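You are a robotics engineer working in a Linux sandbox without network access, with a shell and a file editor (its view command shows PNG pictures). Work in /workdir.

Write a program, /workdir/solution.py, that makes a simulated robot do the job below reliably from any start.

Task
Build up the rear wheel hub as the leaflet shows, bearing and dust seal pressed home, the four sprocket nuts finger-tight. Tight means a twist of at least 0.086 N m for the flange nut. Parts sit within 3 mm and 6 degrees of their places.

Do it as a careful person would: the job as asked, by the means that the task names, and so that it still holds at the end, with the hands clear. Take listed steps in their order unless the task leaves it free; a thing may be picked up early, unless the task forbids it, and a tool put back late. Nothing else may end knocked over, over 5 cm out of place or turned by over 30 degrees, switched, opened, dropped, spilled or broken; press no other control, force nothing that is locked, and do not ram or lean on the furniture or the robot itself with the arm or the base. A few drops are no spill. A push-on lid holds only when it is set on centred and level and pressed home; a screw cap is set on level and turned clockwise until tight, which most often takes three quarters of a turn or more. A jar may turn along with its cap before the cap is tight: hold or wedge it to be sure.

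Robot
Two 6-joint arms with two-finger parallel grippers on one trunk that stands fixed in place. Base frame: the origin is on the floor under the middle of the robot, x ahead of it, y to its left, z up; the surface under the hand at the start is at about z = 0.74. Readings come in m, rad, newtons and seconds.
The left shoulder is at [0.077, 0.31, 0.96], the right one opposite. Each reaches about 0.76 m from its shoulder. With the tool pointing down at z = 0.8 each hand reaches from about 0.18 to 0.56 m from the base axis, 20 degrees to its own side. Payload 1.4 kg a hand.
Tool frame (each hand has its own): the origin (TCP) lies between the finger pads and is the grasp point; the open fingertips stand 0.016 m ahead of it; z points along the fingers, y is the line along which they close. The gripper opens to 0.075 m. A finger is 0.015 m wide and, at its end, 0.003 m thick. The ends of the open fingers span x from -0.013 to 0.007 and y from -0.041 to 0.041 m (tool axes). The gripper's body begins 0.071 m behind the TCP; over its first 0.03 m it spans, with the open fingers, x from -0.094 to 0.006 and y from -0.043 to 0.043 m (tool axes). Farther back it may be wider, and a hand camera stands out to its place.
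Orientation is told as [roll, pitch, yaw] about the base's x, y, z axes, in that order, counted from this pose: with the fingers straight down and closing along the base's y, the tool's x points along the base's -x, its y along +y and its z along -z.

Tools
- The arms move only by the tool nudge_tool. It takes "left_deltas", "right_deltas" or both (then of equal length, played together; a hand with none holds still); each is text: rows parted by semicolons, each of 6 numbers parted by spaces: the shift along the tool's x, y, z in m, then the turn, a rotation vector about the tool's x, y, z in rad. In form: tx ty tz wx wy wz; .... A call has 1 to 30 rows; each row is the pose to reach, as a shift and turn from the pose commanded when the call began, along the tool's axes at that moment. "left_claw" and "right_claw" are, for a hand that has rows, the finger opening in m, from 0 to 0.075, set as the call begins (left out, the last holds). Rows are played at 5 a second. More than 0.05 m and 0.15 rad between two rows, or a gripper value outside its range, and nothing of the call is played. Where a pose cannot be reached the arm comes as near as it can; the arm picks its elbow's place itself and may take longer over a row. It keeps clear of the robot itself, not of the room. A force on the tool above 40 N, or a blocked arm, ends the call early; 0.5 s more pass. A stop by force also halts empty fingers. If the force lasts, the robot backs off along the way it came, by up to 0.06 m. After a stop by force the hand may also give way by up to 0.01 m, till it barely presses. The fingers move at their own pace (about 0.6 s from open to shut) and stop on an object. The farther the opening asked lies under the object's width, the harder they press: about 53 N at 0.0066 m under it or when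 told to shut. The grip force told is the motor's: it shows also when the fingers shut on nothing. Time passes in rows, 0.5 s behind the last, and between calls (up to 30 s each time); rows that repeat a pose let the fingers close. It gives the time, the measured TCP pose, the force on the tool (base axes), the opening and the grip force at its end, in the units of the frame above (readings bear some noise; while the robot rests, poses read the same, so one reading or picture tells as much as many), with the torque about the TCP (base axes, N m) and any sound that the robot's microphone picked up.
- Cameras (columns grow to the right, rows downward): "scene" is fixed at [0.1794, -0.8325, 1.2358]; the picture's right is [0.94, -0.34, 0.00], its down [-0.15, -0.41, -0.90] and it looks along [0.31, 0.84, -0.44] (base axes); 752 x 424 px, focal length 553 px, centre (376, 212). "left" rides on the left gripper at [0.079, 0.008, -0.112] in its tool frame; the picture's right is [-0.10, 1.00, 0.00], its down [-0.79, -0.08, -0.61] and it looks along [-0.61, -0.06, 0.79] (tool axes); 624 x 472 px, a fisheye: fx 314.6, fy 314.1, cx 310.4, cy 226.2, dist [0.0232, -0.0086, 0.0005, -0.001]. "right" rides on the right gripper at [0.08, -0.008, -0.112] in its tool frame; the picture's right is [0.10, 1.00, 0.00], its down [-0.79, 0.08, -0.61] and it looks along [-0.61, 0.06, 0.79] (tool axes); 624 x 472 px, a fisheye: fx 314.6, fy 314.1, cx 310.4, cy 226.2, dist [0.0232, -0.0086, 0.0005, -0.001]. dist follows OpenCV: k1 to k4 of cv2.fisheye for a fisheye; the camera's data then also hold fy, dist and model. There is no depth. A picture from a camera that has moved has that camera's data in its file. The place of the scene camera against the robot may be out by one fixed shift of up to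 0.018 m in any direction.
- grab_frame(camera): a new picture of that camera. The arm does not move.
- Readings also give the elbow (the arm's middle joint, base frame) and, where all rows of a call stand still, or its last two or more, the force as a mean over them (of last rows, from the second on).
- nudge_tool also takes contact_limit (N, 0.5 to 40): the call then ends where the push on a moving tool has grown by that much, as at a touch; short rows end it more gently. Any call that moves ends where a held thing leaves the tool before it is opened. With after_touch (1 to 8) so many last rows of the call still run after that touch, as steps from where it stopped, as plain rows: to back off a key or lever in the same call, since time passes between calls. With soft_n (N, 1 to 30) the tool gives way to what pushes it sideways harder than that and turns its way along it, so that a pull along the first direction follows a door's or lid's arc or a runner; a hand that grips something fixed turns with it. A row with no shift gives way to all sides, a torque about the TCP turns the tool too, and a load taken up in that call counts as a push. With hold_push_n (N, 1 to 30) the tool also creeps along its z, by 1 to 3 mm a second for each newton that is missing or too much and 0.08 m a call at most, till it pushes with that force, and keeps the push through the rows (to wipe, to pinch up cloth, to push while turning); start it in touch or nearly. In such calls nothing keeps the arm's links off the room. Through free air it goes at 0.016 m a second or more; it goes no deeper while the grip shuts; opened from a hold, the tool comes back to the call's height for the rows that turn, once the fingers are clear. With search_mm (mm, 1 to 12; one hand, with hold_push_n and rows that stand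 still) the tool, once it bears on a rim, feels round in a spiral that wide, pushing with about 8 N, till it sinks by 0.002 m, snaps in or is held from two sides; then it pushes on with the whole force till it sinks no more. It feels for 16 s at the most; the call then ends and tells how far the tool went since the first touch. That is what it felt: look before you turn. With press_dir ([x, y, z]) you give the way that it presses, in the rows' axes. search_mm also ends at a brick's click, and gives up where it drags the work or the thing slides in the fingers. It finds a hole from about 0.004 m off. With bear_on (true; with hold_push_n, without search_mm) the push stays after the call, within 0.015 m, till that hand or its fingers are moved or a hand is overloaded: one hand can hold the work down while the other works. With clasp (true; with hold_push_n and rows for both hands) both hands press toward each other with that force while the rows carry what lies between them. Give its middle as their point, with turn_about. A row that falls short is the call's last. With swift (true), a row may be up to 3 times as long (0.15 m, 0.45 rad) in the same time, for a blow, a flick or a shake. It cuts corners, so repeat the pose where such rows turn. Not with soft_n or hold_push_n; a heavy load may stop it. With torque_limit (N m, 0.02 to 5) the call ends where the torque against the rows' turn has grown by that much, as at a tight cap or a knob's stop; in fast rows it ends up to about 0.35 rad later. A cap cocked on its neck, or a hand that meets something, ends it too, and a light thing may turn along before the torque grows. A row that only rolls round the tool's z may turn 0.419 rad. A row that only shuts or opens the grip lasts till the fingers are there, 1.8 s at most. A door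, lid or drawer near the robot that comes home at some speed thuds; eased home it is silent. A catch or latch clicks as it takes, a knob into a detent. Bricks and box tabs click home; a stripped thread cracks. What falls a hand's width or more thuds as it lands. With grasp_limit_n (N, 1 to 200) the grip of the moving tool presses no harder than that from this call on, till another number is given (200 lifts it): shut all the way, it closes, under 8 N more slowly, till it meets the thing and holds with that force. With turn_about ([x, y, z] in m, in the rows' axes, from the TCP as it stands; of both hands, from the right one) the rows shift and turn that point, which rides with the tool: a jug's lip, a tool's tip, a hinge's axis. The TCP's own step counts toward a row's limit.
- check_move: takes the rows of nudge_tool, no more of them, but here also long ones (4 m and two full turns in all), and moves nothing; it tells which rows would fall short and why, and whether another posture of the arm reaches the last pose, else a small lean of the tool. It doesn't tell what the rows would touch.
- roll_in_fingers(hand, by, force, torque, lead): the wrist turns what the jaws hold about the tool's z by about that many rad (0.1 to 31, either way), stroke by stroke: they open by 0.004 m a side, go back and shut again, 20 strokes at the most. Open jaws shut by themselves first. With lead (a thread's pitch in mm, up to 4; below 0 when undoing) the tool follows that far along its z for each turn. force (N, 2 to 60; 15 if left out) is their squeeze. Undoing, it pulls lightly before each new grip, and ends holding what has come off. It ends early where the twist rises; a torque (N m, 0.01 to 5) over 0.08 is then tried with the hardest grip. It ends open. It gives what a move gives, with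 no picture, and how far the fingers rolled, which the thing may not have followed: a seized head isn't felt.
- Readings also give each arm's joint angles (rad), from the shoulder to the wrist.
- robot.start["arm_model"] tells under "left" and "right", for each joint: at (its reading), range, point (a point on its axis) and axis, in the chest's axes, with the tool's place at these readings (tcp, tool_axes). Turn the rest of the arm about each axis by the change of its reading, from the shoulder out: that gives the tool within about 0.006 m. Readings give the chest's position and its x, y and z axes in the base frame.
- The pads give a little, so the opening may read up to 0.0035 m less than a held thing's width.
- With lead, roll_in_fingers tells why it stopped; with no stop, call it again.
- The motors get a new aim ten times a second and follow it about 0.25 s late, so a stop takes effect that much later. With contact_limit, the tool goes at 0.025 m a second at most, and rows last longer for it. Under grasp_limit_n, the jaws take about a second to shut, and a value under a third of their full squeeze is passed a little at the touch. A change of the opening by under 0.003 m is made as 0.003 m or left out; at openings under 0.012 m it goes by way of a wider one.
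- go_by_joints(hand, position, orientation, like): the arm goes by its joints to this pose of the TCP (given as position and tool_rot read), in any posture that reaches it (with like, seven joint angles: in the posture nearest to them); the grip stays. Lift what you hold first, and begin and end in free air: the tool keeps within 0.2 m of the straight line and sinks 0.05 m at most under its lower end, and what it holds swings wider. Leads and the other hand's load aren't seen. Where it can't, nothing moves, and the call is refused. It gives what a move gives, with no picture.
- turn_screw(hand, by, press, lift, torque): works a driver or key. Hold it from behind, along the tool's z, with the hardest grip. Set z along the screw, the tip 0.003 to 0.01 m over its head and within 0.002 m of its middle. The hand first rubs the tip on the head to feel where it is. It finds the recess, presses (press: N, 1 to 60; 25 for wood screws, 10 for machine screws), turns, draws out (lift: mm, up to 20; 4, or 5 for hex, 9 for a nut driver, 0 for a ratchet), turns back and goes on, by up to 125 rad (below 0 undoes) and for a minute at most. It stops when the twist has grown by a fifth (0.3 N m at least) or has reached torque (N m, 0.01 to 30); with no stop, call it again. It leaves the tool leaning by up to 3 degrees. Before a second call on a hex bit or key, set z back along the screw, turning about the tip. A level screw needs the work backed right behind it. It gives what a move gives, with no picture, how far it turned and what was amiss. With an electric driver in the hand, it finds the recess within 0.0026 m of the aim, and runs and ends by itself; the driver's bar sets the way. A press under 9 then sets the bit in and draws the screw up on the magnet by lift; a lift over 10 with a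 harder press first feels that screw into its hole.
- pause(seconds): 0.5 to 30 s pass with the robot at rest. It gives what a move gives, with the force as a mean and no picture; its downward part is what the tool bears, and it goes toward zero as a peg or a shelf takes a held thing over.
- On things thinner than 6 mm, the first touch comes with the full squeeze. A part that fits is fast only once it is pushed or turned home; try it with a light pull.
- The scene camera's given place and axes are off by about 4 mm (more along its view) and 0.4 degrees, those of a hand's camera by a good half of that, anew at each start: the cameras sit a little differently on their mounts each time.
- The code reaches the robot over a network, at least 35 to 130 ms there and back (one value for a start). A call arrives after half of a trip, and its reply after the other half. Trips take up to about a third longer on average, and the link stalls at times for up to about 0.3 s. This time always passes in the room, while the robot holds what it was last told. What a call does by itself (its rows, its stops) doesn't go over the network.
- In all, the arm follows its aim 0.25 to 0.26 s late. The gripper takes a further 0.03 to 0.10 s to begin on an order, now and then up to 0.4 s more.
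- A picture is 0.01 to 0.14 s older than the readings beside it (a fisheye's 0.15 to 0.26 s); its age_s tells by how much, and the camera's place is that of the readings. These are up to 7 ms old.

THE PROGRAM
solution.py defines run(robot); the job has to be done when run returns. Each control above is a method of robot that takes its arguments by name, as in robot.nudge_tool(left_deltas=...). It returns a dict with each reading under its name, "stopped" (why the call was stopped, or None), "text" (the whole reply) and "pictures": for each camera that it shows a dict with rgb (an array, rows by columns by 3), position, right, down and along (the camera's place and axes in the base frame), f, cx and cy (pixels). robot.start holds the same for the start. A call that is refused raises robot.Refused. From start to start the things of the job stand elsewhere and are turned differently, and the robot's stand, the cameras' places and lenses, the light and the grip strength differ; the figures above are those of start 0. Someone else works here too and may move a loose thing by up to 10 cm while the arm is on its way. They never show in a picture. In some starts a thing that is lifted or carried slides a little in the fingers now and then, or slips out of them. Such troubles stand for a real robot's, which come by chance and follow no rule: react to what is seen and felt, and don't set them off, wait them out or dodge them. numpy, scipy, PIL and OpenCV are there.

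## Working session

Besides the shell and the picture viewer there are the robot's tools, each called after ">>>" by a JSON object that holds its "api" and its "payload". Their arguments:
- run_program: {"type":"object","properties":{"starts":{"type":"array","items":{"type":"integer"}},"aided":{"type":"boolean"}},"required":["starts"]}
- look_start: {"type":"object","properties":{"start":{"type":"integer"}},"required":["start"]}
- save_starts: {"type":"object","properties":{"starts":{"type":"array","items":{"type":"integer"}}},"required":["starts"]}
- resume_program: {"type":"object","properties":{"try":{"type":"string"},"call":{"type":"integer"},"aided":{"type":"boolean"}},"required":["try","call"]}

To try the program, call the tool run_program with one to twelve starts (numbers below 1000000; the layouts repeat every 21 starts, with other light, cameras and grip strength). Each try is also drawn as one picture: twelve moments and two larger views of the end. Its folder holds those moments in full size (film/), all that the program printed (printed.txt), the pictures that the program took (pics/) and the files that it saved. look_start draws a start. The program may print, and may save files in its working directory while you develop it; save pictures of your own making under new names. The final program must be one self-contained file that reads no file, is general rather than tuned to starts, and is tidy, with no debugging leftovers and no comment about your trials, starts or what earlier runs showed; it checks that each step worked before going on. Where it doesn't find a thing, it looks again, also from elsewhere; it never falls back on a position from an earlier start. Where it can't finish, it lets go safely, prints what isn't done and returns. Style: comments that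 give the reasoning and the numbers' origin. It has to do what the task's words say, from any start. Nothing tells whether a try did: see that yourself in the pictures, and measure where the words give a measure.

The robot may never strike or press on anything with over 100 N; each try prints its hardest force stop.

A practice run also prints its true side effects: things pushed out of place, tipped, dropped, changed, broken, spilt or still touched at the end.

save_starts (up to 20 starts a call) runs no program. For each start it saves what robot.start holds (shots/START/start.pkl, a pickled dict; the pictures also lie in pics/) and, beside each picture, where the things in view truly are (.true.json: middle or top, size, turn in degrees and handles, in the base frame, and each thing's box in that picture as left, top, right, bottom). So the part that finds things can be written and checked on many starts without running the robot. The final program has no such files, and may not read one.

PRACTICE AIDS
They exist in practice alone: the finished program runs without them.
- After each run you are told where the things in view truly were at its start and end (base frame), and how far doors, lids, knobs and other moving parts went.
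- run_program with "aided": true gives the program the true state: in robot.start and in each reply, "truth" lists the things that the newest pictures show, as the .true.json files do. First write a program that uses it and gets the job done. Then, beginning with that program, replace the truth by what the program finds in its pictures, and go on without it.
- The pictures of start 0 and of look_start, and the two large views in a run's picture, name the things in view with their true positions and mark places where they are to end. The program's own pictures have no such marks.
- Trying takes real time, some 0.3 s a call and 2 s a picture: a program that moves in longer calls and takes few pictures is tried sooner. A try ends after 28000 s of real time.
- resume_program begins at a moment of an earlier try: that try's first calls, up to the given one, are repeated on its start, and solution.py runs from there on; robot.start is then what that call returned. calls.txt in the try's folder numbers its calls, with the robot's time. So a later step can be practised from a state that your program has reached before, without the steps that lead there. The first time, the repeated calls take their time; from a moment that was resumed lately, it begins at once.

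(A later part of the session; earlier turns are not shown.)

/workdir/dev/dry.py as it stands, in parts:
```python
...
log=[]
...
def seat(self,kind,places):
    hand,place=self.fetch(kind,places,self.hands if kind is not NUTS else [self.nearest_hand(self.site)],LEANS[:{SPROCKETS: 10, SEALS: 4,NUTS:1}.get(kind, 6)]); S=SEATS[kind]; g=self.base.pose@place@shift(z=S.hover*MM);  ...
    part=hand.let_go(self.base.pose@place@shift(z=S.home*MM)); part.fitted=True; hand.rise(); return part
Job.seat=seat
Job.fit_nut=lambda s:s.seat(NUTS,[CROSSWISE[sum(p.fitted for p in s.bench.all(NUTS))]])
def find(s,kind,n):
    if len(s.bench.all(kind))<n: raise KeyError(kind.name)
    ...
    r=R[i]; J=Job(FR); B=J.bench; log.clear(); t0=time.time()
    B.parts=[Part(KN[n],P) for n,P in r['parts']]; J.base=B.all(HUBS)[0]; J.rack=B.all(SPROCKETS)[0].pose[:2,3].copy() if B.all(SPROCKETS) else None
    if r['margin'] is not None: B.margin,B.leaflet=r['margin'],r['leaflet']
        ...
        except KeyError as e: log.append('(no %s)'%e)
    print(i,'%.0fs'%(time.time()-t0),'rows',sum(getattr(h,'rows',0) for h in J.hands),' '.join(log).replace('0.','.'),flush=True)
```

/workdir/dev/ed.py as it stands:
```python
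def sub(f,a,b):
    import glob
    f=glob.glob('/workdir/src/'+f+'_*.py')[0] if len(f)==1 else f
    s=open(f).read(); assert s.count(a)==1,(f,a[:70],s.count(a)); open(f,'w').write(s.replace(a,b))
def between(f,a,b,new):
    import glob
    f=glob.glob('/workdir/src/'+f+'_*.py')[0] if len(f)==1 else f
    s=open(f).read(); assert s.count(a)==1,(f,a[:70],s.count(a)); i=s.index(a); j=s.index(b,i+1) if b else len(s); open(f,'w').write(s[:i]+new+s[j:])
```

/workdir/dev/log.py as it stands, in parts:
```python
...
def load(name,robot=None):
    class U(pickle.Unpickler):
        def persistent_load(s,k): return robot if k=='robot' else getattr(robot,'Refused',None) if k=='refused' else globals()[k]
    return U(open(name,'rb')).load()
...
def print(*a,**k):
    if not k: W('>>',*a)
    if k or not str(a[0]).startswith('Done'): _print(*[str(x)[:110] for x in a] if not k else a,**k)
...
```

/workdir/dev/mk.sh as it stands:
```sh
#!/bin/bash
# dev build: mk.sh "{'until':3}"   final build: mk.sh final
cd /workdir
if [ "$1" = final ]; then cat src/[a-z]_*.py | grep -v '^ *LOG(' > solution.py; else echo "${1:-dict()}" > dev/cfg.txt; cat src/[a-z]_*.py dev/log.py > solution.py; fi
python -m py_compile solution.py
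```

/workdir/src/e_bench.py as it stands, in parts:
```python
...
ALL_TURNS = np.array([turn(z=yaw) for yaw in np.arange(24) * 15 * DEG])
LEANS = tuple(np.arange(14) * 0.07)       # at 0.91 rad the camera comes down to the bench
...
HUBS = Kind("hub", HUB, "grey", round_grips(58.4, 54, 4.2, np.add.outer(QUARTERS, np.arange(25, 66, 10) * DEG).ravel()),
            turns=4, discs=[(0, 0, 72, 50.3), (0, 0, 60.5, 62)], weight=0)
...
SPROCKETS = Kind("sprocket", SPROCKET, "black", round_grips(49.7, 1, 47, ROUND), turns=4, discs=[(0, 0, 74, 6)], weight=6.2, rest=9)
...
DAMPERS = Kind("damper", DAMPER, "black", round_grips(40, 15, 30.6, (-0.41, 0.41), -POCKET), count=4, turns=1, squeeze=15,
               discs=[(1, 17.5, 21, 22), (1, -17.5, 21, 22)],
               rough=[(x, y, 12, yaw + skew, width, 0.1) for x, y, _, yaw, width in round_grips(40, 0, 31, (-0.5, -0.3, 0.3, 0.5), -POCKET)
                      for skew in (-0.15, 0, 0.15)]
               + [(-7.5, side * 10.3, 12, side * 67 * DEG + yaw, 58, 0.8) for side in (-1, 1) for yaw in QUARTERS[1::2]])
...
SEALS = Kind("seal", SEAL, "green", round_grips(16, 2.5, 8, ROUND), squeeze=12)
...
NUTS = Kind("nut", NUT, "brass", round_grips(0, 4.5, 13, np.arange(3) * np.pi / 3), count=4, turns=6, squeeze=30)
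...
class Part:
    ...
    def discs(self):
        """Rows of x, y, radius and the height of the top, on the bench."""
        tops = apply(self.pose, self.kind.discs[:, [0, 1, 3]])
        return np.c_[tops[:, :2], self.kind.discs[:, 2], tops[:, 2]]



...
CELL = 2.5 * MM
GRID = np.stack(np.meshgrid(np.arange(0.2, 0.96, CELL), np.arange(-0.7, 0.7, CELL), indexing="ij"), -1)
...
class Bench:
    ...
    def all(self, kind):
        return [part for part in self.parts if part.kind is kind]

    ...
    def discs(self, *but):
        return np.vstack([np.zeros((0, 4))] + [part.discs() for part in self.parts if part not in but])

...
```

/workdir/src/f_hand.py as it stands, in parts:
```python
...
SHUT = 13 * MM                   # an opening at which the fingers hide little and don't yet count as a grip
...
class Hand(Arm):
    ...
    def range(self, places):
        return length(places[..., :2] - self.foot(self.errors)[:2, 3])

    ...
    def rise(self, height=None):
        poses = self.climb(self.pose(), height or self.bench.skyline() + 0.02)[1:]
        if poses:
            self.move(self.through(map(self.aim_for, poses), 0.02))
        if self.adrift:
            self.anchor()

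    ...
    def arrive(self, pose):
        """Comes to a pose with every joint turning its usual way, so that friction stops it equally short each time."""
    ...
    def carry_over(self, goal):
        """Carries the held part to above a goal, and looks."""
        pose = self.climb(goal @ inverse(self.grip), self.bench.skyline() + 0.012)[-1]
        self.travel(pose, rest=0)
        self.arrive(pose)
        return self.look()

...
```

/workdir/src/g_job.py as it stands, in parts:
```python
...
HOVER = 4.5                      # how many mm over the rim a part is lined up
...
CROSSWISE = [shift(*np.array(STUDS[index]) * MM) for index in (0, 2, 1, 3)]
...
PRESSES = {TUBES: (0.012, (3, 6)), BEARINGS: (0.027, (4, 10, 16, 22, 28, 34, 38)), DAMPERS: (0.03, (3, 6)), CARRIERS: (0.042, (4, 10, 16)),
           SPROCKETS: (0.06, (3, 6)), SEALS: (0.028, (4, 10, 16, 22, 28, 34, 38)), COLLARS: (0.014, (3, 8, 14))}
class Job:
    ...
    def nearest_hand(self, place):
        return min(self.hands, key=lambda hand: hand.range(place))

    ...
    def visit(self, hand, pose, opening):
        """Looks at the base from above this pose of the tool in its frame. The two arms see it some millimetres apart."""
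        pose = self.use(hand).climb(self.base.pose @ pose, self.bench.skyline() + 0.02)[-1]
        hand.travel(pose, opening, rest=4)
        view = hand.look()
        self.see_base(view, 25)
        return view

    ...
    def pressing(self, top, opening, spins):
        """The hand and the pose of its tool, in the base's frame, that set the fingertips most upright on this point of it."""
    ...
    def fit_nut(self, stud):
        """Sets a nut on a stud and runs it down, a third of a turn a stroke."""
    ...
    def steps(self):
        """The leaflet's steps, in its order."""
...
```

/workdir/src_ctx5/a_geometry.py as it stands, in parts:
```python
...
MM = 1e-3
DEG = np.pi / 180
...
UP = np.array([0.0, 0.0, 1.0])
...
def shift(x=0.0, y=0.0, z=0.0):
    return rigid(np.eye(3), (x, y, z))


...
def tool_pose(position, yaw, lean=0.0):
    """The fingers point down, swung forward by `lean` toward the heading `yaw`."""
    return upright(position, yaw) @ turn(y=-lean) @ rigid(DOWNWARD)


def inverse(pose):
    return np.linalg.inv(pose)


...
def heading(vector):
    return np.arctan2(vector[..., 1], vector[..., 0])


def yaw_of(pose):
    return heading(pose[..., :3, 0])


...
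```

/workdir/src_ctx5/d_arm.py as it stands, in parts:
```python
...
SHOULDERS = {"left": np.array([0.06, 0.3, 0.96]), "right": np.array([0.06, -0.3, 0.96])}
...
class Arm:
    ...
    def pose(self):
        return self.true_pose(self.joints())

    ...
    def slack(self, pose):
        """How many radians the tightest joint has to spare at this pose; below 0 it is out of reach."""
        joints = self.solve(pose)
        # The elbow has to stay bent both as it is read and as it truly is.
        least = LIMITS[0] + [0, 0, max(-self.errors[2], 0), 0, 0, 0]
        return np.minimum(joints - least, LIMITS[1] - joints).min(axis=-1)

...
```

```bash
cd /workdir/dev; python - <<'EOF'
from ed import *
f='/workdir/dev/dry.py'
sub(f,"shift(z=S.hover*MM); hand.carry_over(g); hand.arrive(g@inverse(hand.grip)); hand.arrive(shift(z=(S.low-S.hover)*MM)@g@inverse(hand.grip))","shift(z=(S.rim+HOVER)*MM); hand.carry_over(g); hand.arrive(g@inverse(hand.grip)); hand.arrive(shift(z=(S.low-S.rim-HOVER)*MM)@g@inverse(hand.grip))")
sub(f,"part.fitted=True; hand.rise(); return part","""part.fitted=True; hand.rise()
    if kind is not NUTS: h,P=self.pressing(place@shift(z=S.home*MM+part.shape.height),PRESSES[kind][0],ALL_TURNS[::12] if kind is DAMPERS else ALL_TURNS); self.visit(h,P,SHUT); (h is not hand or P[2,2]>-.99) and log.append('p%s%.1f'%(h.side[0],np.arccos(-P[2,2])))
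    return part
Job.see_base=lambda *a:None""")
sub(f,"Job.fit_nut=lambda s:s.seat(NUTS,[CROSSWISE[sum(p.fitted for p in s.bench.all(NUTS))]])","""def fit_nut(s,stud):
    hand, at = s.nearest_hand(s.site), (s.base.pose @ stud)[:3, 3]; ahead = heading(at - SHOULDERS[hand.side])
    s.lean = next((lean for lean in LEANS[:3] if hand.slack(tool_pose(at + 0.075 * UP, ahead, lean)) > 0.1), LEANS[3]); s.seat(NUTS,[stud])
Job.fit_nut=fit_nut""")
sub(f,"LEANS[:{SPROCKETS: 10, SEALS: 4,NUTS:1}.get(kind, 6)])","(self.lean,) if kind is NUTS else LEANS[:{SPROCKETS: 10, SEALS: 4}.get(kind, 6)])")
between(f,"def find(s,kind,n):","ims=[]","""def find(s,kind):
    L=[p for p in s.bench.all(kind) if not p.fitted]
    if not L: raise KeyError(kind.name)
    return L
Job.find=find
""")
EOF
nproc; time (for i in 0 1 2 3 4 5 6 7 8 9 10 11 12 13 14 15 16 17 18 19; do echo $i; done | OMP_NUM_THREADS=1 xargs -P 4 -n 1 python dry.py > /tmp/dry.txt 2>&1); sort -n /tmp/dry.txt | grep -E '!!|HIT|\(no|Error' | cut -c1-900; sort -n /tmp/dry.txt | awk '{n=gsub(/>>/,""); printf "%s:%d ", $1, n}'
```

```text
2
ValueError: too many values to unpack (expected 1)
ValueError: too many values to unpack (expected 1)
ValueError: too many values to unpack (expected 1)
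ValueError: too many values to unpack (expected 1)
ValueError: too many values to unpack (expected 1)
ValueError: too many values to unpack (expected 1)
ValueError: too many values to unpack (expected 1)
ValueError: too many values to unpack (expected 1)
ValueError: too many values to unpack (expected 1)
ValueError: too many values to unpack (expected 1)
ValueError: too many values to unpack (expected 1)
13 12s rows 2373 site[ .46 -.2 ] c9.4 from[.67 .03] >>nut.r(.1,.3) >>car.r(.0,.4) ==hub.l(.8,.9) tub.r(.0,.2) >>bea.l(.0,1.0) bea.r(.0,.1) >>dam.l(.0,1.7) dam.r(.4,.4) >>dam.l(.8,2.5) dam.r(.3,.3) >>dam.l(.0,1.8) dam.r(.4,.5) >>col.l(.4,.9) >>sea.r(.0,.7) >>spr.r(.7,1.8) >>col.l(.0,.5) >>col.l(.0,.3) !!damper 4: no way to bring the damper
~~~~^^:0 ~~~~^^:0 ~~~~^^:0 ~~~~^^:0 ~~~~^^:0 ~~~~^^:0 ~~~~^^:0 ~~~~^^:0 ~~~~^^:0 ~~~~^^:0 ~~~~^^:0 try::0 try::0 try::0 try::0 try::0 try::0 try::0 try::0 try::0 try::0 try::0 File:0 File:0 File:0 File:0 File:0 File:0 File:0 File:0 File:0 File:0 File:0 File:0 File:0 File:0 File:0 File:0 File:0 File:0 File:0 File:0 File:0 File:0 Traceback:0 Traceback:0 Traceback:0 Traceback:0 Traceback:0 Traceback:0 Traceback:0 Traceback:0 Traceback:0 Traceback:0 Traceback:0 ValueError::0 ValueError::0 ValueError::0 ValueError::0 ValueError::0 ValueError::0 ValueError::0 ValueError::0 ValueError::0 ValueError::0 ValueError::0 10:3 11:4 12:4 13:11 14:4 15:1 16:4 17:4 18:4 
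real	0m26.137s
user	0m48.648s
sys	0m2.120s
```

```bash
cd /workdir/dev; grep -m1 -B12 ValueError /tmp/dry.txt | cut -c1-160; python - <<'EOF'
import pickle,collections
R=pickle.load(open('/workdir/dev/benches.pkl','rb'))
for i in (0,3,13): print(i,collections.Counter(n for n,_ in R[i]['parts']))
EOF
```

```text
Traceback (most recent call last):
Traceback (most recent call last):
Traceback (most recent call last):
  File "/workdir/dev/dry.py", line 53, in <module>
    try: step()
         ~~~~^^
  File "<string>", line 1359, in draw_hub_near
ValueError: too many values to unpack (expected 1)
0 Counter({'damper': 4, 'nut': 4, 'hub': 2, 'carrier': 1, 'sprocket': 1, 'bearing': 1, 'seal': 1, 'tube': 1, 'collar': 1})
3 Counter({'damper': 4, 'nut': 4, 'hub': 2, 'carrier': 1, 'sprocket': 1, 'bearing': 1, 'seal': 1, 'tube': 1, 'collar': 1})
13 Counter({'damper': 4, 'nut': 4, 'hub': 1, 'carrier': 1, 'sprocket': 1, 'bearing': 1, 'seal': 1, 'tube': 1, 'collar': 1})
```

```bash
cd /workdir/dev; python - <<'EOF'
import pickle
R=pickle.load(open('/workdir/dev/benches.pkl','rb'))
for i in (0,3): print([P[:3,3].round(3) for n,P in R[i]['parts'] if n=='hub'])
from ed import *
sub('/workdir/dev/dry.py',"J.base=B.all(HUBS)[0];","J.base=B.all(HUBS)[0]; [B.parts.remove(p) for p in B.all(HUBS)[1:]];")
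EOF
cat > dryall.sh <<'EOF'
cd /workdir/dev; seq 0 19 | OMP_NUM_THREADS=1 xargs -P 2 -n 1 python dry.py > /tmp/dry.txt 2>&1; sort -n /tmp/dry.txt | grep -E '!!|HIT|\(no|Error' | cut -c1-700; sort -n /tmp/dry.txt | awk '{n=gsub(/>>/,""); printf "%s:%d ", $1, n}'
EOF
time bash dryall.sh
```

```text
[array([ 0.508, -0.075,  0.74 ]), array([ 0.789, -0.075,  0.74 ])]
[array([0.648, 0.052, 0.74 ]), array([0.897, 0.029, 0.74 ])]
3 6s rows 3112 site[ .46 -.18] c8.2 from[.65 .05] >>car.r(.0,.3) ==hub.l(.7,.8) >>tub.l(.0,.5) tub.r(.0,.0) bea.r(.4,.6) >>dam.r(.7,1.6) dam.r(.0,.0) >>dam.l(.5,2.1) dam.r(.0,.3) >>dam.l(.0,1.9) dam.r(.4,.5) >>dam.l(.8,2.6) dam.r(.0,.2) car.r(.0,.0) spr.r(.5,.8) nut.r(.0,.1) nut.r(.0,.2) nut.r(.0,.4) >>col.l(.9,1.4) >>col.r(.0,.2) >>sea.l(.0,.4) >>sea.r(.0,.2) >>col.r(.0,.1) !!nut 4: no way to bring the nut
13 6s rows 2373 site[ .46 -.2 ] c9.4 from[.67 .03] >>nut.r(.1,.3) >>car.r(.0,.4) ==hub.l(.8,.9) tub.r(.0,.2) >>bea.l(.0,1.0) bea.r(.0,.1) >>dam.l(.0,1.7) dam.r(.4,.4) >>dam.l(.8,2.5) dam.r(.3,.3) >>dam.l(.0,1.8) dam.r(.4,.5) >>col.l(.4,.9) >>sea.r(.0,.7) >>spr.r(.7,1.8) >>col.l(.0,.5) >>col.l(.0,.3) !!damper 4: no way to bring the damper
0:4 1:2 2:6 3:11 4:5 5:6 6:7 7:3 8:3 9:3 10:3 11:4 12:4 13:11 14:4 15:1 16:4 17:4 18:4 19:3 
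real	1m7.601s
user	2m0.533s
sys	0m6.720s
```

```bash
cd /workdir/dev; cat > t21.py <<'EOF'
import sys; sys.argv=['x',sys.argv[1]]
exec(open('/workdir/dev/dry.py').read().replace("print(i,'%.0fs'","(lambda *a,**k:0)(i,'%.0fs'"))
im=np.zeros(GRID.shape[:2]+(3,),np.uint8); im[B.margin>0]=(90,120,150)
for h in J.hands:
    for r in (.485,.6,.7): im[abs(h.range(GRID)-r)<.0015]=(60,60,60)
im=cv2.resize(im,None,fx=2,fy=2,interpolation=0)
for p in B.parts:
    for x,y,r,t in p.discs(): cv2.circle(im,(int((y+.7)/CELL*2),int((x-.2)/CELL*2)),int(r/CELL*2),(0,255,0) if p.fitted else (255,255,255),1)
    if not p.fitted: cv2.putText(im,p.kind.name[:3],(int((p.pose[1,3]+.7)/CELL*2),int((p.pose[0,3]-.2)/CELL*2)),0,.5,(0,255,255)); print(p.kind.name,p.pose[:2,3],'yaw %.0f'%(yaw_of(p.pose)/DEG),[round(h.range(p.pose[:2,3]),3) for h in J.hands])
for n,P in r0 if (r0:=R[i]['parts']) else []: cv2.putText(im,n[:3],(int((P[1,3]+.7)/CELL*2),int((P[0,3]-.2)/CELL*2)),0,.4,(255,100,0))
print(B.leaflet); cv2.imwrite('/workdir/v/l%d.png'%i,im[50:520])
EOF
python t21.py 3; python t21.py 13; cd ..; python -c "
import cv2,numpy as np
cv2.imwrite('v/m.png',np.vstack([cv2.imread('v/l3.png'),cv2.imread('v/l13.png')]))"
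```

```text
nut [0.762 0.066] yaw 103 [np.float64(0.74), np.float64(0.792)]
seal [ 0.46 -0.4 ] yaw 90 [np.float64(0.806), np.float64(0.412)]
collar [ 0.44 -0.32] yaw 0 [np.float64(0.727), np.float64(0.381)]
(np.float64(-0.1775000000000111), np.float64(0.24749999999997985), array([0.006, 0.805]))
damper [0.756 0.315] yaw -160 [np.float64(0.696), np.float64(0.929)]
nut [ 0.459 -0.065] yaw -103 [np.float64(0.541), np.float64(0.463)]
nut [ 0.455 -0.309] yaw 27 [np.float64(0.726), np.float64(0.395)]
nut [ 0.525 -0.32 ] yaw -148 [np.float64(0.775), np.float64(0.465)]
nut [ 0.48 -0.38] yaw -150 [np.float64(0.799), np.float64(0.428)]
carrier [ 0.48 -0.5 ] yaw 150 [np.float64(0.904), np.float64(0.465)]
seal [ 0.42 -0.4 ] yaw -150 [np.float64(0.787), np.float64(0.374)]
sprocket [ 0.64 -0.4 ] yaw -120 [np.float64(0.909), np.float64(0.589)]
collar [ 0.42 -0.  ] yaw 0 [np.float64(0.469), np.float64(0.469)]
(np.float64(-0.19000000000001083), np.float64(0.19999999999998086), array([-0.014,  0.804]))
```

View /workdir/v/m.png

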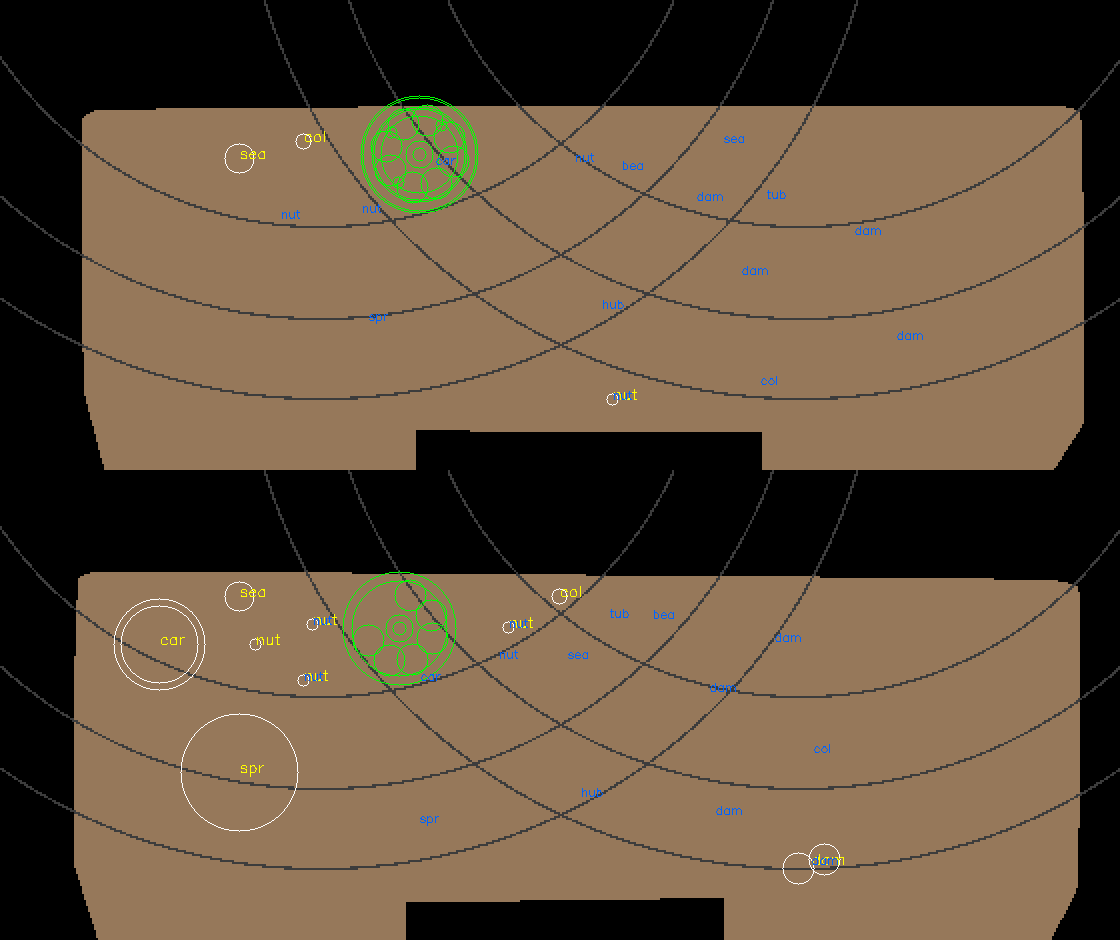

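```bash
cd /workdir
dev/mk.sh "dict(skip=('nut 2','nut 3','nut 4'))"
```

```text
(no output)
```

>>> {"api": "run_program", "payload": {"starts": [6,7,8,9,10,15], "aided": true}}

```text
start 6: the program ran to its end; ended at 1275 s after 762 calls; force stops 0; side effects: none; picture: runs/035_start6/film.png
truly, at the start (base frame, m): rear wheel hub middle [0.583, -0.114, 0.771], turned -94.0 degrees; black distance tube middle [0.366, -0.111, 0.757], turned 47.0 degrees; rubber damper middle [0.45, -0.005, 0.751], turned -163.0 degrees; rubber damper middle [0.428, 0.191, 0.751], turned -27.0 degrees; rubber damper middle [0.565, 0.26, 0.751], turned -85.0 degrees; rubber damper middle [0.668, 0.102, 0.751], turned -152.0 degrees; sprocket carrier middle [0.414, -0.286, 0.761], turned -80.0 degrees; chain sprocket middle [0.653, -0.325, 0.752], turned -70.0 degrees; silver axle collar middle [0.578, 0.096, 0.751], turned -24.0 degrees; wheel bearing middle [0.404, -0.175, 0.746], turned 101.0 degrees; green dust seal middle [0.548, -0.311, 0.744], turned -120.0 degrees; flange nut middle [0.482, -0.427, 0.746], turned -109.0 degrees; flange nut middle [0.402, -0.561, 0.746], turned 136.0 degrees; flange nut middle [0.657, -0.467, 0.746], turned -170.0 degrees; flange nut middle [0.434, -0.389, 0.746], turned 2.0 degrees
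truly, at the end (base frame, m): rear wheel hub middle [0.427, -0.129, 0.771], turned -94.0 degrees; sprocket carrier middle [0.427, -0.129, 0.806], turned -96.0 degrees; chain sprocket middle [0.427, -0.129, 0.813], turned -5.0 degrees; silver axle collar middle [0.427, -0.128, 0.826], turned -81.0 degrees; green dust seal middle [0.427, -0.129, 0.819], turned -168.0 degrees; flange nut middle [0.462, -0.1, 0.822], turned -1.0 degrees; flange nut middle [0.402, -0.561, 0.746], turned 136.0 degrees; flange nut middle [0.657, -0.467, 0.746], turned -170.0 degrees; flange nut middle [0.434, -0.389, 0.746], turned 2.0 degrees
ALL DONE t=1275

start 7: the program ran to its end; ended at 1142 s after 683 calls; force stops 0; side effects: none; picture: runs/035_start7/film.png
truly, at the start (base frame, m): rear wheel hub middle [0.456, 0.002, 0.771], turned -49.0 degrees; black distance tube middle [0.651, 0.215, 0.757], turned 11.0 degrees; rubber damper middle [0.426, 0.172, 0.751], turned -13.0 degrees; rubber damper middle [0.524, 0.166, 0.751], turned -96.0 degrees; rubber damper middle [0.413, 0.34, 0.751], turned -56.0 degrees; rubber damper middle [0.53, 0.293, 0.751], turned 18.0 degrees; sprocket carrier middle [0.419, -0.186, 0.761], turned -91.0 degrees; chain sprocket middle [0.601, -0.226, 0.752], turned -74.0 degrees; silver axle collar middle [0.341, 0.247, 0.751], turned 116.0 degrees; wheel bearing middle [0.344, 0.165, 0.746], turned 66.0 degrees; green dust seal middle [0.638, -0.009, 0.744], turned 171.0 degrees; flange nut middle [0.309, -0.195, 0.746], turned -132.0 degrees; flange nut middle [0.489, -0.392, 0.746], turned 112.0 degrees; flange nut middle [0.669, -0.371, 0.746], turned 69.0 degrees; flange nut middle [0.491, -0.345, 0.746],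 turned -158.0 degrees
truly, at the end (base frame, m): rear wheel hub middle [0.387, -0.034, 0.771], turned -49.0 degrees; sprocket carrier middle [0.387, -0.034, 0.805], turned -51.0 degrees; chain sprocket middle [0.387, -0.034, 0.813], turned 39.0 degrees; silver axle collar middle [0.386, -0.034, 0.826], turned 36.0 degrees; green dust seal middle [0.387, -0.034, 0.819], turned 118.0 degrees; flange nut middle [0.309, -0.195, 0.746], turned -132.0 degrees; flange nut middle [0.489, -0.392, 0.746], turned 112.0 degrees; flange nut middle [0.669, -0.371, 0.746], turned 69.0 degrees; flange nut middle [0.391, 0.011, 0.822], turned -56.0 degrees
Setback: the seal isn't where it was
ALL DONE t=1142

start 8: the program ran to its end; ended at 1133 s after 706 calls; force stops 0; side effects: none; picture: runs/035_start8/film.png
truly, at the start (base frame, m): rear wheel hub middle [0.408, 0.049, 0.771], turned 76.0 degrees; black distance tube middle [0.423, 0.186, 0.757], turned 95.0 degrees; rubber damper middle [0.599, 0.015, 0.751], turned 154.0 degrees; rubber damper middle [0.515, 0.297, 0.751], turned -38.0 degrees; rubber damper middle [0.401, 0.263, 0.751], turned -138.0 degrees; rubber damper middle [0.432, 0.401, 0.751], turned 84.0 degrees; sprocket carrier middle [0.405, -0.147, 0.761], turned -116.0 degrees; chain sprocket middle [0.607, -0.18, 0.752], turned -76.0 degrees; silver axle collar middle [0.609, 0.217, 0.751], turned -43.0 degrees; wheel bearing middle [0.339, 0.361, 0.746], turned 94.0 degrees; green dust seal middle [0.559, 0.115, 0.744], turned -140.0 degrees; flange nut middle [0.581, -0.308, 0.746], turned 69.0 degrees; flange nut middle [0.337, -0.383, 0.746], turned 22.0 degrees; flange nut middle [0.529, 0.031, 0.746], turned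 -83.0 degrees; flange nut middle [0.515, -0.316, 0.746], turned -1.0 degrees
truly, at the end (base frame, m): rear wheel hub middle [0.38, -0.037, 0.771], turned 73.0 degrees; sprocket carrier middle [0.38, -0.036, 0.806], turned -108.0 degrees; chain sprocket middle [0.38, -0.036, 0.813], turned 162.0 degrees; silver axle collar middle [0.38, -0.036, 0.826], turned -71.0 degrees; green dust seal middle [0.38, -0.036, 0.819], turned 144.0 degrees; flange nut middle [0.581, -0.308, 0.746], turned 69.0 degrees; flange nut middle [0.36, 0.004, 0.822], turned 124.0 degrees; flange nut middle [0.529, 0.031, 0.746], turned -83.0 degrees; flange nut middle [0.515, -0.316, 0.746], turned -1.0 degrees
ALL DONE t=1133

start 9: the program ran to its end; ended at 1125 s after 675 calls; force stops 0; side effects: none; picture: runs/035_start9/film.png
truly, at the start (base frame, m): rear wheel hub middle [0.492, 0.044, 0.771], turned -77.0 degrees; black distance tube middle [0.5, 0.329, 0.757], turned -3.0 degrees; rubber damper middle [0.413, 0.34, 0.751], turned -30.0 degrees; rubber damper middle [0.511, 0.264, 0.751], turned 13.0 degrees; rubber damper middle [0.304, 0.1, 0.751], turned -17.0 degrees; rubber damper middle [0.589, 0.341, 0.751], turned -16.0 degrees; sprocket carrier middle [0.369, -0.232, 0.761], turned -2.0 degrees; chain sprocket middle [0.576, -0.163, 0.752], turned -71.0 degrees; silver axle collar middle [0.592, 0.162, 0.751], turned -18.0 degrees; wheel bearing middle [0.425, 0.22, 0.746], turned 38.0 degrees; green dust seal middle [0.632, 0.039, 0.744], turned 80.0 degrees; flange nut middle [0.352, -0.023, 0.746], turned 39.0 degrees; flange nut middle [0.493, -0.35, 0.746], turned 142.0 degrees; flange nut middle [0.393, -0.336, 0.746],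 turned -130.0 degrees; flange nut middle [0.413, -0.119, 0.746], turned -59.0 degrees
truly, at the end (base frame, m): rear wheel hub middle [0.384, -0.054, 0.771], turned -75.0 degrees; sprocket carrier middle [0.383, -0.052, 0.806], turned 14.0 degrees; chain sprocket middle [0.384, -0.052, 0.813], turned 14.0 degrees; silver axle collar middle [0.383, -0.052, 0.826], turned -60.0 degrees; green dust seal middle [0.383, -0.052, 0.819], turned 60.0 degrees; flange nut middle [0.377, 0.159, 0.746], turned 60.0 degrees; flange nut middle [0.493, -0.35, 0.746], turned 142.0 degrees; flange nut middle [0.393, -0.336, 0.746], turned -130.0 degrees; flange nut middle [0.406, -0.013, 0.822], turned -2.0 degrees
Setback: the nut isn't where it was
ALL DONE t=1125

start 10: the program ran to its end; ended at 1967 s after 1362 calls; force stops 0; side effects: none; picture: runs/035_start10/film.png
truly, at the start (base frame, m): rear wheel hub middle [0.542, -0.06, 0.771], turned 41.0 degrees; black distance tube middle [0.428, 0.109, 0.757], turned 77.0 degrees; rubber damper middle [0.546, 0.214, 0.751], turned 106.0 degrees; rubber damper middle [0.36, 0.316, 0.751], turned -164.0 degrees; rubber damper middle [0.497, 0.113, 0.751], turned 130.0 degrees; rubber damper middle [0.653, 0.266, 0.751], turned -169.0 degrees; sprocket carrier middle [0.399, -0.262, 0.761], turned 166.0 degrees; chain sprocket middle [0.598, -0.271, 0.752], turned -70.0 degrees; silver axle collar middle [0.375, 0.135, 0.751], turned 44.0 degrees; wheel bearing middle [0.367, -0.127, 0.746], turned -58.0 degrees; green dust seal middle [0.517, 0.334, 0.744], turned -63.0 degrees; flange nut middle [0.447, -0.473, 0.746], turned 53.0 degrees; flange nut middle [0.494, -0.415, 0.746], turned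 69.0 degrees; flange nut middle [0.364, 0.005, 0.746], turned -97.0 degrees; flange nut middle [0.569, -0.47, 0.746], turned -3.0 degrees
truly, at the end (base frame, m): rear wheel hub middle [0.384, -0.092, 0.771], turned 36.0 degrees; rubber damper middle [0.389, -0.055, 0.789], turned 81.0 degrees; rubber damper middle [0.347, -0.086, 0.789], turned 170.0 degrees; rubber damper middle [0.421, -0.099, 0.789], turned -10.0 degrees; rubber damper middle [0.377, -0.129, 0.789], turned -99.0 degrees; sprocket carrier middle [0.394, -0.581, 0.761], turned 154.0 degrees; chain sprocket middle [0.598, -0.271, 0.752], turned -70.0 degrees; silver axle collar middle [0.375, 0.135, 0.751], turned 44.0 degrees; wheel bearing middle [0.384, -0.092, 0.796], turned -32.0 degrees; green dust seal middle [0.517, 0.334, 0.744], turned -63.0 degrees; flange nut middle [0.447, -0.473, 0.746], turned 53.0 degrees; flange nut middle [0.494, -0.415, 0.746], turned 69.0 degrees; flange nut middle [0.364, 0.005, 0.746], turned -97.0 degrees; flange nut middle [0.569, -0.47, 0.746], turned -3.0 degrees
Setback: the bearing isn't where it was
Setback: the bearing slipped out of the fingers
Setback: the hub doesn't get to its place
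Setback: the damper slipped out of the fingers
Setback: the carrier doesn't go in
Setback: the carrier doesn't go in
Setback: the carrier doesn't go in
Setback: the carrier slipped out of the fingers
Setback: the carrier slipped out of the fingers
Setback: the carrier doesn't go in
Setback: the carrier doesn't go in
Not done: carrier t=1967

start 15: the program ran to its end; ended at 1317 s after 807 calls; force stops 0; side effects: none; picture: runs/035_start15/film.png
truly, at the start (base frame, m): rear wheel hub middle [0.473, -0.033, 0.771], turned 94.0 degrees; black distance tube middle [0.502, 0.078, 0.757], turned -131.0 degrees; rubber damper middle [0.337, 0.178, 0.751], turned -26.0 degrees; rubber damper middle [0.405, 0.385, 0.751], turned -45.0 degrees; rubber damper middle [0.471, 0.155, 0.751], turned 111.0 degrees; rubber damper middle [0.63, 0.334, 0.751], turned -106.0 degrees; sprocket carrier middle [0.371, -0.221, 0.761], turned -91.0 degrees; chain sprocket middle [0.553, -0.225, 0.752], turned -70.0 degrees; silver axle collar middle [0.382, 0.098, 0.751], turned 47.0 degrees; wheel bearing middle [0.528, 0.226, 0.746], turned 11.0 degrees; green dust seal middle [0.403, 0.28, 0.744], turned -32.0 degrees; flange nut middle [0.407, -0.378, 0.746], turned -167.0 degrees; flange nut middle [0.339, -0.365, 0.746], turned -174.0 degrees; flange nut middle [0.276, -0.188, 0.746], turned -127.0 degrees; flange nut middle [0.375, -0.304, 0.746], turned 0.0 degrees
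truly, at the end (base frame, m): rear wheel hub middle [0.379, -0.02, 0.771], turned 98.0 degrees; sprocket carrier middle [0.379, -0.018, 0.805], turned -83.0 degrees; chain sprocket middle [0.38, -0.017, 0.813], turned -83.0 degrees; silver axle collar middle [0.379, -0.018, 0.826], turned -111.0 degrees; green dust seal middle [0.379, -0.018, 0.819], turned -20.0 degrees; flange nut middle [0.407, -0.378, 0.746], turned -167.0 degrees; flange nut middle [0.407, 0.018, 0.822], turned -58.0 degrees; flange nut middle [0.276, -0.188, 0.746], turned -127.0 degrees; flange nut middle [0.375, -0.304, 0.746], turned 0.0 degrees
Setback: the hub doesn't get to its place
ALL DONE t=1317
```

```bash
cd /workdir/runs; awk '/CHECKPOINT 10/{p=1} p' 035_start7/log.txt | grep -v -E "stroke|find|sight|miss|lag" | cut -c1-125; grep -h touch 035_start*/log.txt | awk '{printf "%s ", $4}'
```

```text
#420 t649 CHECKPOINT 10
#421 t650 fetch nut right lean 0.00 cost 0.14 [481.2 -348.0] -> [380.6 10.7]
#436 t670 grip w12.2 m 0.75 off [-0.1 0.3 -0.2 0.1 -0.0 -0.2]
#440 t678 gauge [-0.5 1.8 51.7 -0.2 -0.5 -0.5] m 0.83 0.72 w12.2 TRUE-est [0.3 -0.6 1.5] h12
#442 t681 gauge [3.7 6.0 45.5 0.5 0.4 0.4] m 0.78 0.67 w12.2 TRUE-est [0.3 -0.5 1.6] h12
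#445 t684 gauge [4.7 4.1 39.8 0.2 -0.0 0.2] m 0.82 0.68 w12.2 TRUE-est [-0.5 -0.7 1.5] h12
#445 t684 touch -1.233
#447 t686 gauge [-1.1 -1.3 48.4 -0.4 -0.2 -0.3] m 0.84 0.71 w12.2 TRUE-est [-0.3 -0.5 1.1] h12
#449 t689 gauge [-0.4 -0.8 46.9 -0.0 0.3 0.4] m 0.87 0.70 w12.2 TRUE-est [-0.5 -0.5 0.4] h12
#451 t691 gauge [0.2 0.7 44.9 -0.1 -0.2 -0.2] m 0.85 0.72 w12.2 TRUE-est [-0.0 0.0 0.5] h12
#454 t694 gauge [0.8 0.1 37.7 0.6 -0.1 0.4] m 0.88 0.62 w12.2 TRUE-est [-0.1 -0.0 0.9] h12
#459 t700 height nut 8.9 tilt 0.7 m 0.85 TRUE-est [-0.8 -0.4 -0.7] h12
#469 t734 height nut 6.9 tilt 0.9 m 0.88 TRUE-est [0.0 0.7 -0.9] h12
#476 t766 height nut 6.7 tilt 1.3 m 0.78 TRUE-est [0.0 -1.3 -0.4] h12
#483 t799 height nut 5.6 tilt 2.0 m 0.84 TRUE-est [-0.1 -0.4 -0.2] h12
#490 t828 height nut 4.1 tilt 1.4 m 0.82 TRUE-est [0.2 -0.4 0.1] h12
#497 t860 height nut 3.3 tilt 1.8 m 0.84 TRUE-est [0.2 -0.2 -1.2] h12
#504 t891 height nut 1.5 tilt 1.5 m 0.82 TRUE-est [-0.5 -0.3 -0.4] h12
#505 t894   said: stopped in row 6 (right hand): the torque grew by the amount asked; the commanded pose is now the measured 
#515 t904   base m 0.73 [-1.0 -0.6 -0.1 -0.0 0.1 -1.8]
#515 t904 height nut 1.6 tilt 1.3 m 0.80 TRUE-est [-1.0 -0.3 -0.4] h12
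#515 t904 >> Done: nut 1
#515 t904 CHECKPOINT 11
#516 t906 ferry seal right lean 0.70 cost 1.44 [631.5 -10.1] -> [480.0 160.0]
#528 t924 >> Setback: the seal isn't where it was
#532 t929 ferry seal left lean 0.70 cost 1.39 [624.8 -10.4] -> [460.0 120.0]
#542 t953 grip w7.0 m 0.70 off [-1.8 0.0 -0.7 0.1 -0.2 -0.1]
#551 t970 fetch seal left lean 0.00 cost 0.37 [461.5 119.5] -> [377.8 -34.0]
#565 t989 grip w9.2 m 0.81 off [0.3 -2.6 -0.0 -0.1 -0.3 0.3]
#569 t996 gauge [-1.0 -1.5 54.6 0.2 0.1 -0.6] m 0.78 0.63 w9.2 TRUE-est [-0.7 -0.1 0.4] h8
#571 t998 gauge [1.9 0.0 42.5 -0.4 -0.2 -0.0] m 0.78 0.60 w9.2 TRUE-est [-0.8 -0.3 0.5] h8
#573 t1001 gauge [-0.4 1.0 39.1 0.5 0.5 0.5] m 0.78 0.59 w9.2 TRUE-est [-0.3 -0.7 -0.1] h9
#575 t1003 gauge [-0.1 -0.2 39.3 0.2 0.1 -0.1] m 0.85 0.58 w9.2 TRUE-est [-0.9 -0.7 -0.3] h9
#578 t1006 gauge [1.1 -0.0 36.1 -0.2 -0.2 -0.0] m 0.85 0.59 w9.2 TRUE-est [-0.8 0.1 -0.1] h9
#580 t1009 gauge [0.1 1.2 41.0 0.6 0.4 0.3] m 0.78 0.58 w9.2 TRUE-est [0.0 -0.1 0.0] h9
#582 t1011 gauge [-0.5 -0.5 38.7 0.1 0.1 -0.1] m 0.76 0.56 w9.2 TRUE-est [-0.6 0.2 0.3] h8
#584 t1014 gauge [2.2 -0.4 44.5 0.0 -0.2 0.3] m 0.77 0.60 w9.2 TRUE-est [-0.9 -0.4 0.5] h8
#586 t1016 gauge [2.0 -0.6 42.0 -0.2 -0.0 -0.4] m 0.79 0.59 w9.2 TRUE-est [-1.7 0.7 -1.0] h8
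#588 t1018 gauge [-0.7 1.3 38.7 0.0 0.7 -0.2] m 0.77 0.58 w9.2 TRUE-est [-0.3 -0.4 0.4] h8
#590 t1021 gauge [-0.0 1.6 42.0 0.5 0.3 0.2] m 0.76 0.57 w9.2 TRUE-est [-0.1 -0.5 0.1] h8
#592 t1023 gauge [-1.0 0.1 40.7 0.4 0.3 -0.0] m 0.75 0.59 w9.2 TRUE-est [-0.7 -1.1 0.3] h8
#595 t1026 gauge [1.0 0.1 35.9 -0.8 -0.4 -0.3] m 0.78 0.58 w9.2 TRUE-est [-1.0 0.1 0.1] h9
#600 t1033 height seal 1.2 tilt 2.8 m 0.53 TRUE-est [0.0 -0.3 0.8] h8
#604 t1039 press 4 False [-0.6 -1.6 2.8 -0.2 -0.1 -0.2]
#605 t1041 press 10 False [-1.3 -2.0 0.9 -0.1 0.3 -0.1]
#606 t1042 press 16 False [-1.4 -2.1 -0.4 -0.0 0.6 -0.1]
#607 t1044 press 22 False [-2.6 -3.3 -1.8 0.3 0.9 -0.1]
#608 t1045   said: heard: snap, pop
#608 t1045 press 28 True [-3.0 -3.1 -4.7 0.7 1.3 -0.0]
#610 t1047 tips 2.345
#614 t1052 height seal 0.9 tilt 1.1 m 0.65 TRUE-est [-0.2 -0.8 0.1] h8
#614 t1052 >> Done: dust seal
#614 t1052 CHECKPOINT 12
#615 t1053 fetch collar left lean 0.00 cost 0.07 [334.1 247.2] -> [378.8 -35.1]
#627 t1069 grip w21.5 m 0.66 off [-0.1 0.0 1.2 0.1 -0.4 0.6]
#631 t1076 gauge [0.1 -0.8 53.3 -0.3 -0.1 0.0] m 0.66 0.60 w21.5 TRUE-est [-0.3 -0.9 0.7] h22
#633 t1079 gauge [1.4 4.3 40.9 0.2 -0.5 -0.0] m 0.72 0.54 w21.5 TRUE-est [-0.8 0.1 1.1] h22
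#636 t1082 gauge [2.8 5.2 37.0 0.0 -0.8 -0.0] m 0.71 0.56 w21.5 TRUE-est [-0.7 -0.6 1.0] h22
#636 t1082 touch 0.9755
#638 t1084 gauge [0.3 1.4 39.1 -0.3 0.5 0.4] m 0.66 0.58 w21.5 TRUE-est [-0.6 0.2 1.9] h22
#640 t1087 gauge [-1.1 0.6 37.5 -0.1 0.1 0.2] m 0.69 0.58 w21.5 TRUE-est [-0.6 0.0 1.5] h22
#642 t1089 gauge [0.6 1.6 44.1 0.3 -0.2 -0.1] m 0.70 0.60 w21.5 TRUE-est [0.0 0.4 1.9] h22
#644 t1092 gauge [1.5 2.3 42.7 0.2 -0.4 0.1] m 0.72 0.59 w21.5 TRUE-est [-0.7 0.2 1.3] h22
#646 t1094 gauge [0.9 0.4 37.1 -0.2 0.0 -0.2] m 0.72 0.54 w21.5 TRUE-est [-0.8 0.1 1.9] h22
#648 t1096 gauge [-0.8 1.1 39.5 -0.0 0.0 0.3] m 0.73 0.57 w21.5 TRUE-est [-0.2 0.3 1.5] h22
#651 t1100 gauge [0.2 0.4 34.7 -0.4 -0.1 0.3] m 0.69 0.55 w21.5 TRUE-est [-0.6 0.4 1.3] h23
#653 t1102 gauge [-1.9 -0.5 37.4 -0.2 0.5 0.0] m 0.75 0.59 w21.5 TRUE-est [-0.6 -0.4 0.7] h23
#655 t1105 gauge [-0.9 -0.2 39.9 0.1 -0.2 -0.2] m 0.75 0.54 w21.5 TRUE-est [-0.3 -0.4 1.2] h23
#657 t1107 gauge [2.0 1.7 43.6 0.3 -0.4 -0.1] m 0.74 0.58 w21.5 TRUE-est [-0.7 0.1 1.4] h22
#659 t1109 gauge [-0.5 -0.5 35.6 -0.3 0.3 -0.1] m 0.76 0.57 w21.5 TRUE-est [0.0 0.2 1.4] h23
#661 t1112 gauge [1.5 1.0 43.2 0.0 -0.3 -0.2] m 0.75 0.58 w21.5 TRUE-est [-0.8 -0.2 0.8] h23
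#663 t1114 gauge [1.0 1.1 39.3 0.2 0.6 -0.2] m 0.74 0.58 w21.5 TRUE-est [-1.1 -1.0 0.7] h23
#666 t1117 gauge [1.5 1.7 36.5 -0.1 0.4 -0.2] m 0.75 0.56 w21.5 TRUE-est [-0.5 -0.4 1.5] h22
#668 t1120 gauge [-0.3 0.5 37.2 -0.0 -0.1 -0.0] m 0.77 0.56 w21.5 TRUE-est [-0.5 -0.3 0.8] h23
#670 t1122 gauge [1.1 1.6 41.0 -0.1 0.1 0.0] m 0.75 0.57 w21.5 TRUE-est [-0.7 -0.3 1.0] h23
#672 t1125 gauge [0.6 -0.2 39.3 -0.1 0.0 -0.1] m 0.80 0.55 w21.5 TRUE-est [0.1 -0.3 0.6] h23
#675 t1128 gauge [-0.3 -0.5 28.7 -0.4 0.4 -0.1] m 0.74 0.54 w21.5 TRUE-est [-0.4 0.0 1.3] h23
#680 t1134 height collar 1.7 tilt 1.3 m 0.70 TRUE-est [-1.2 -0.6 -0.7] h22
#680 t1134 >> Done: collar
#680 t1134 CHECKPOINT 13
#683 t1142 >> ALL DONE t=1142
-0.8337 -0.2442 -0.07258 -0.2288 -1.037 0.006454 0.0709 -0.02228 -2.273 -0.0914 -1.53 -0.2043 -1.233 0.9755 -0.1991 -0.8958 -1.962 -0.7897 -1.2 -0.3665 -1.537 0.2455 
```

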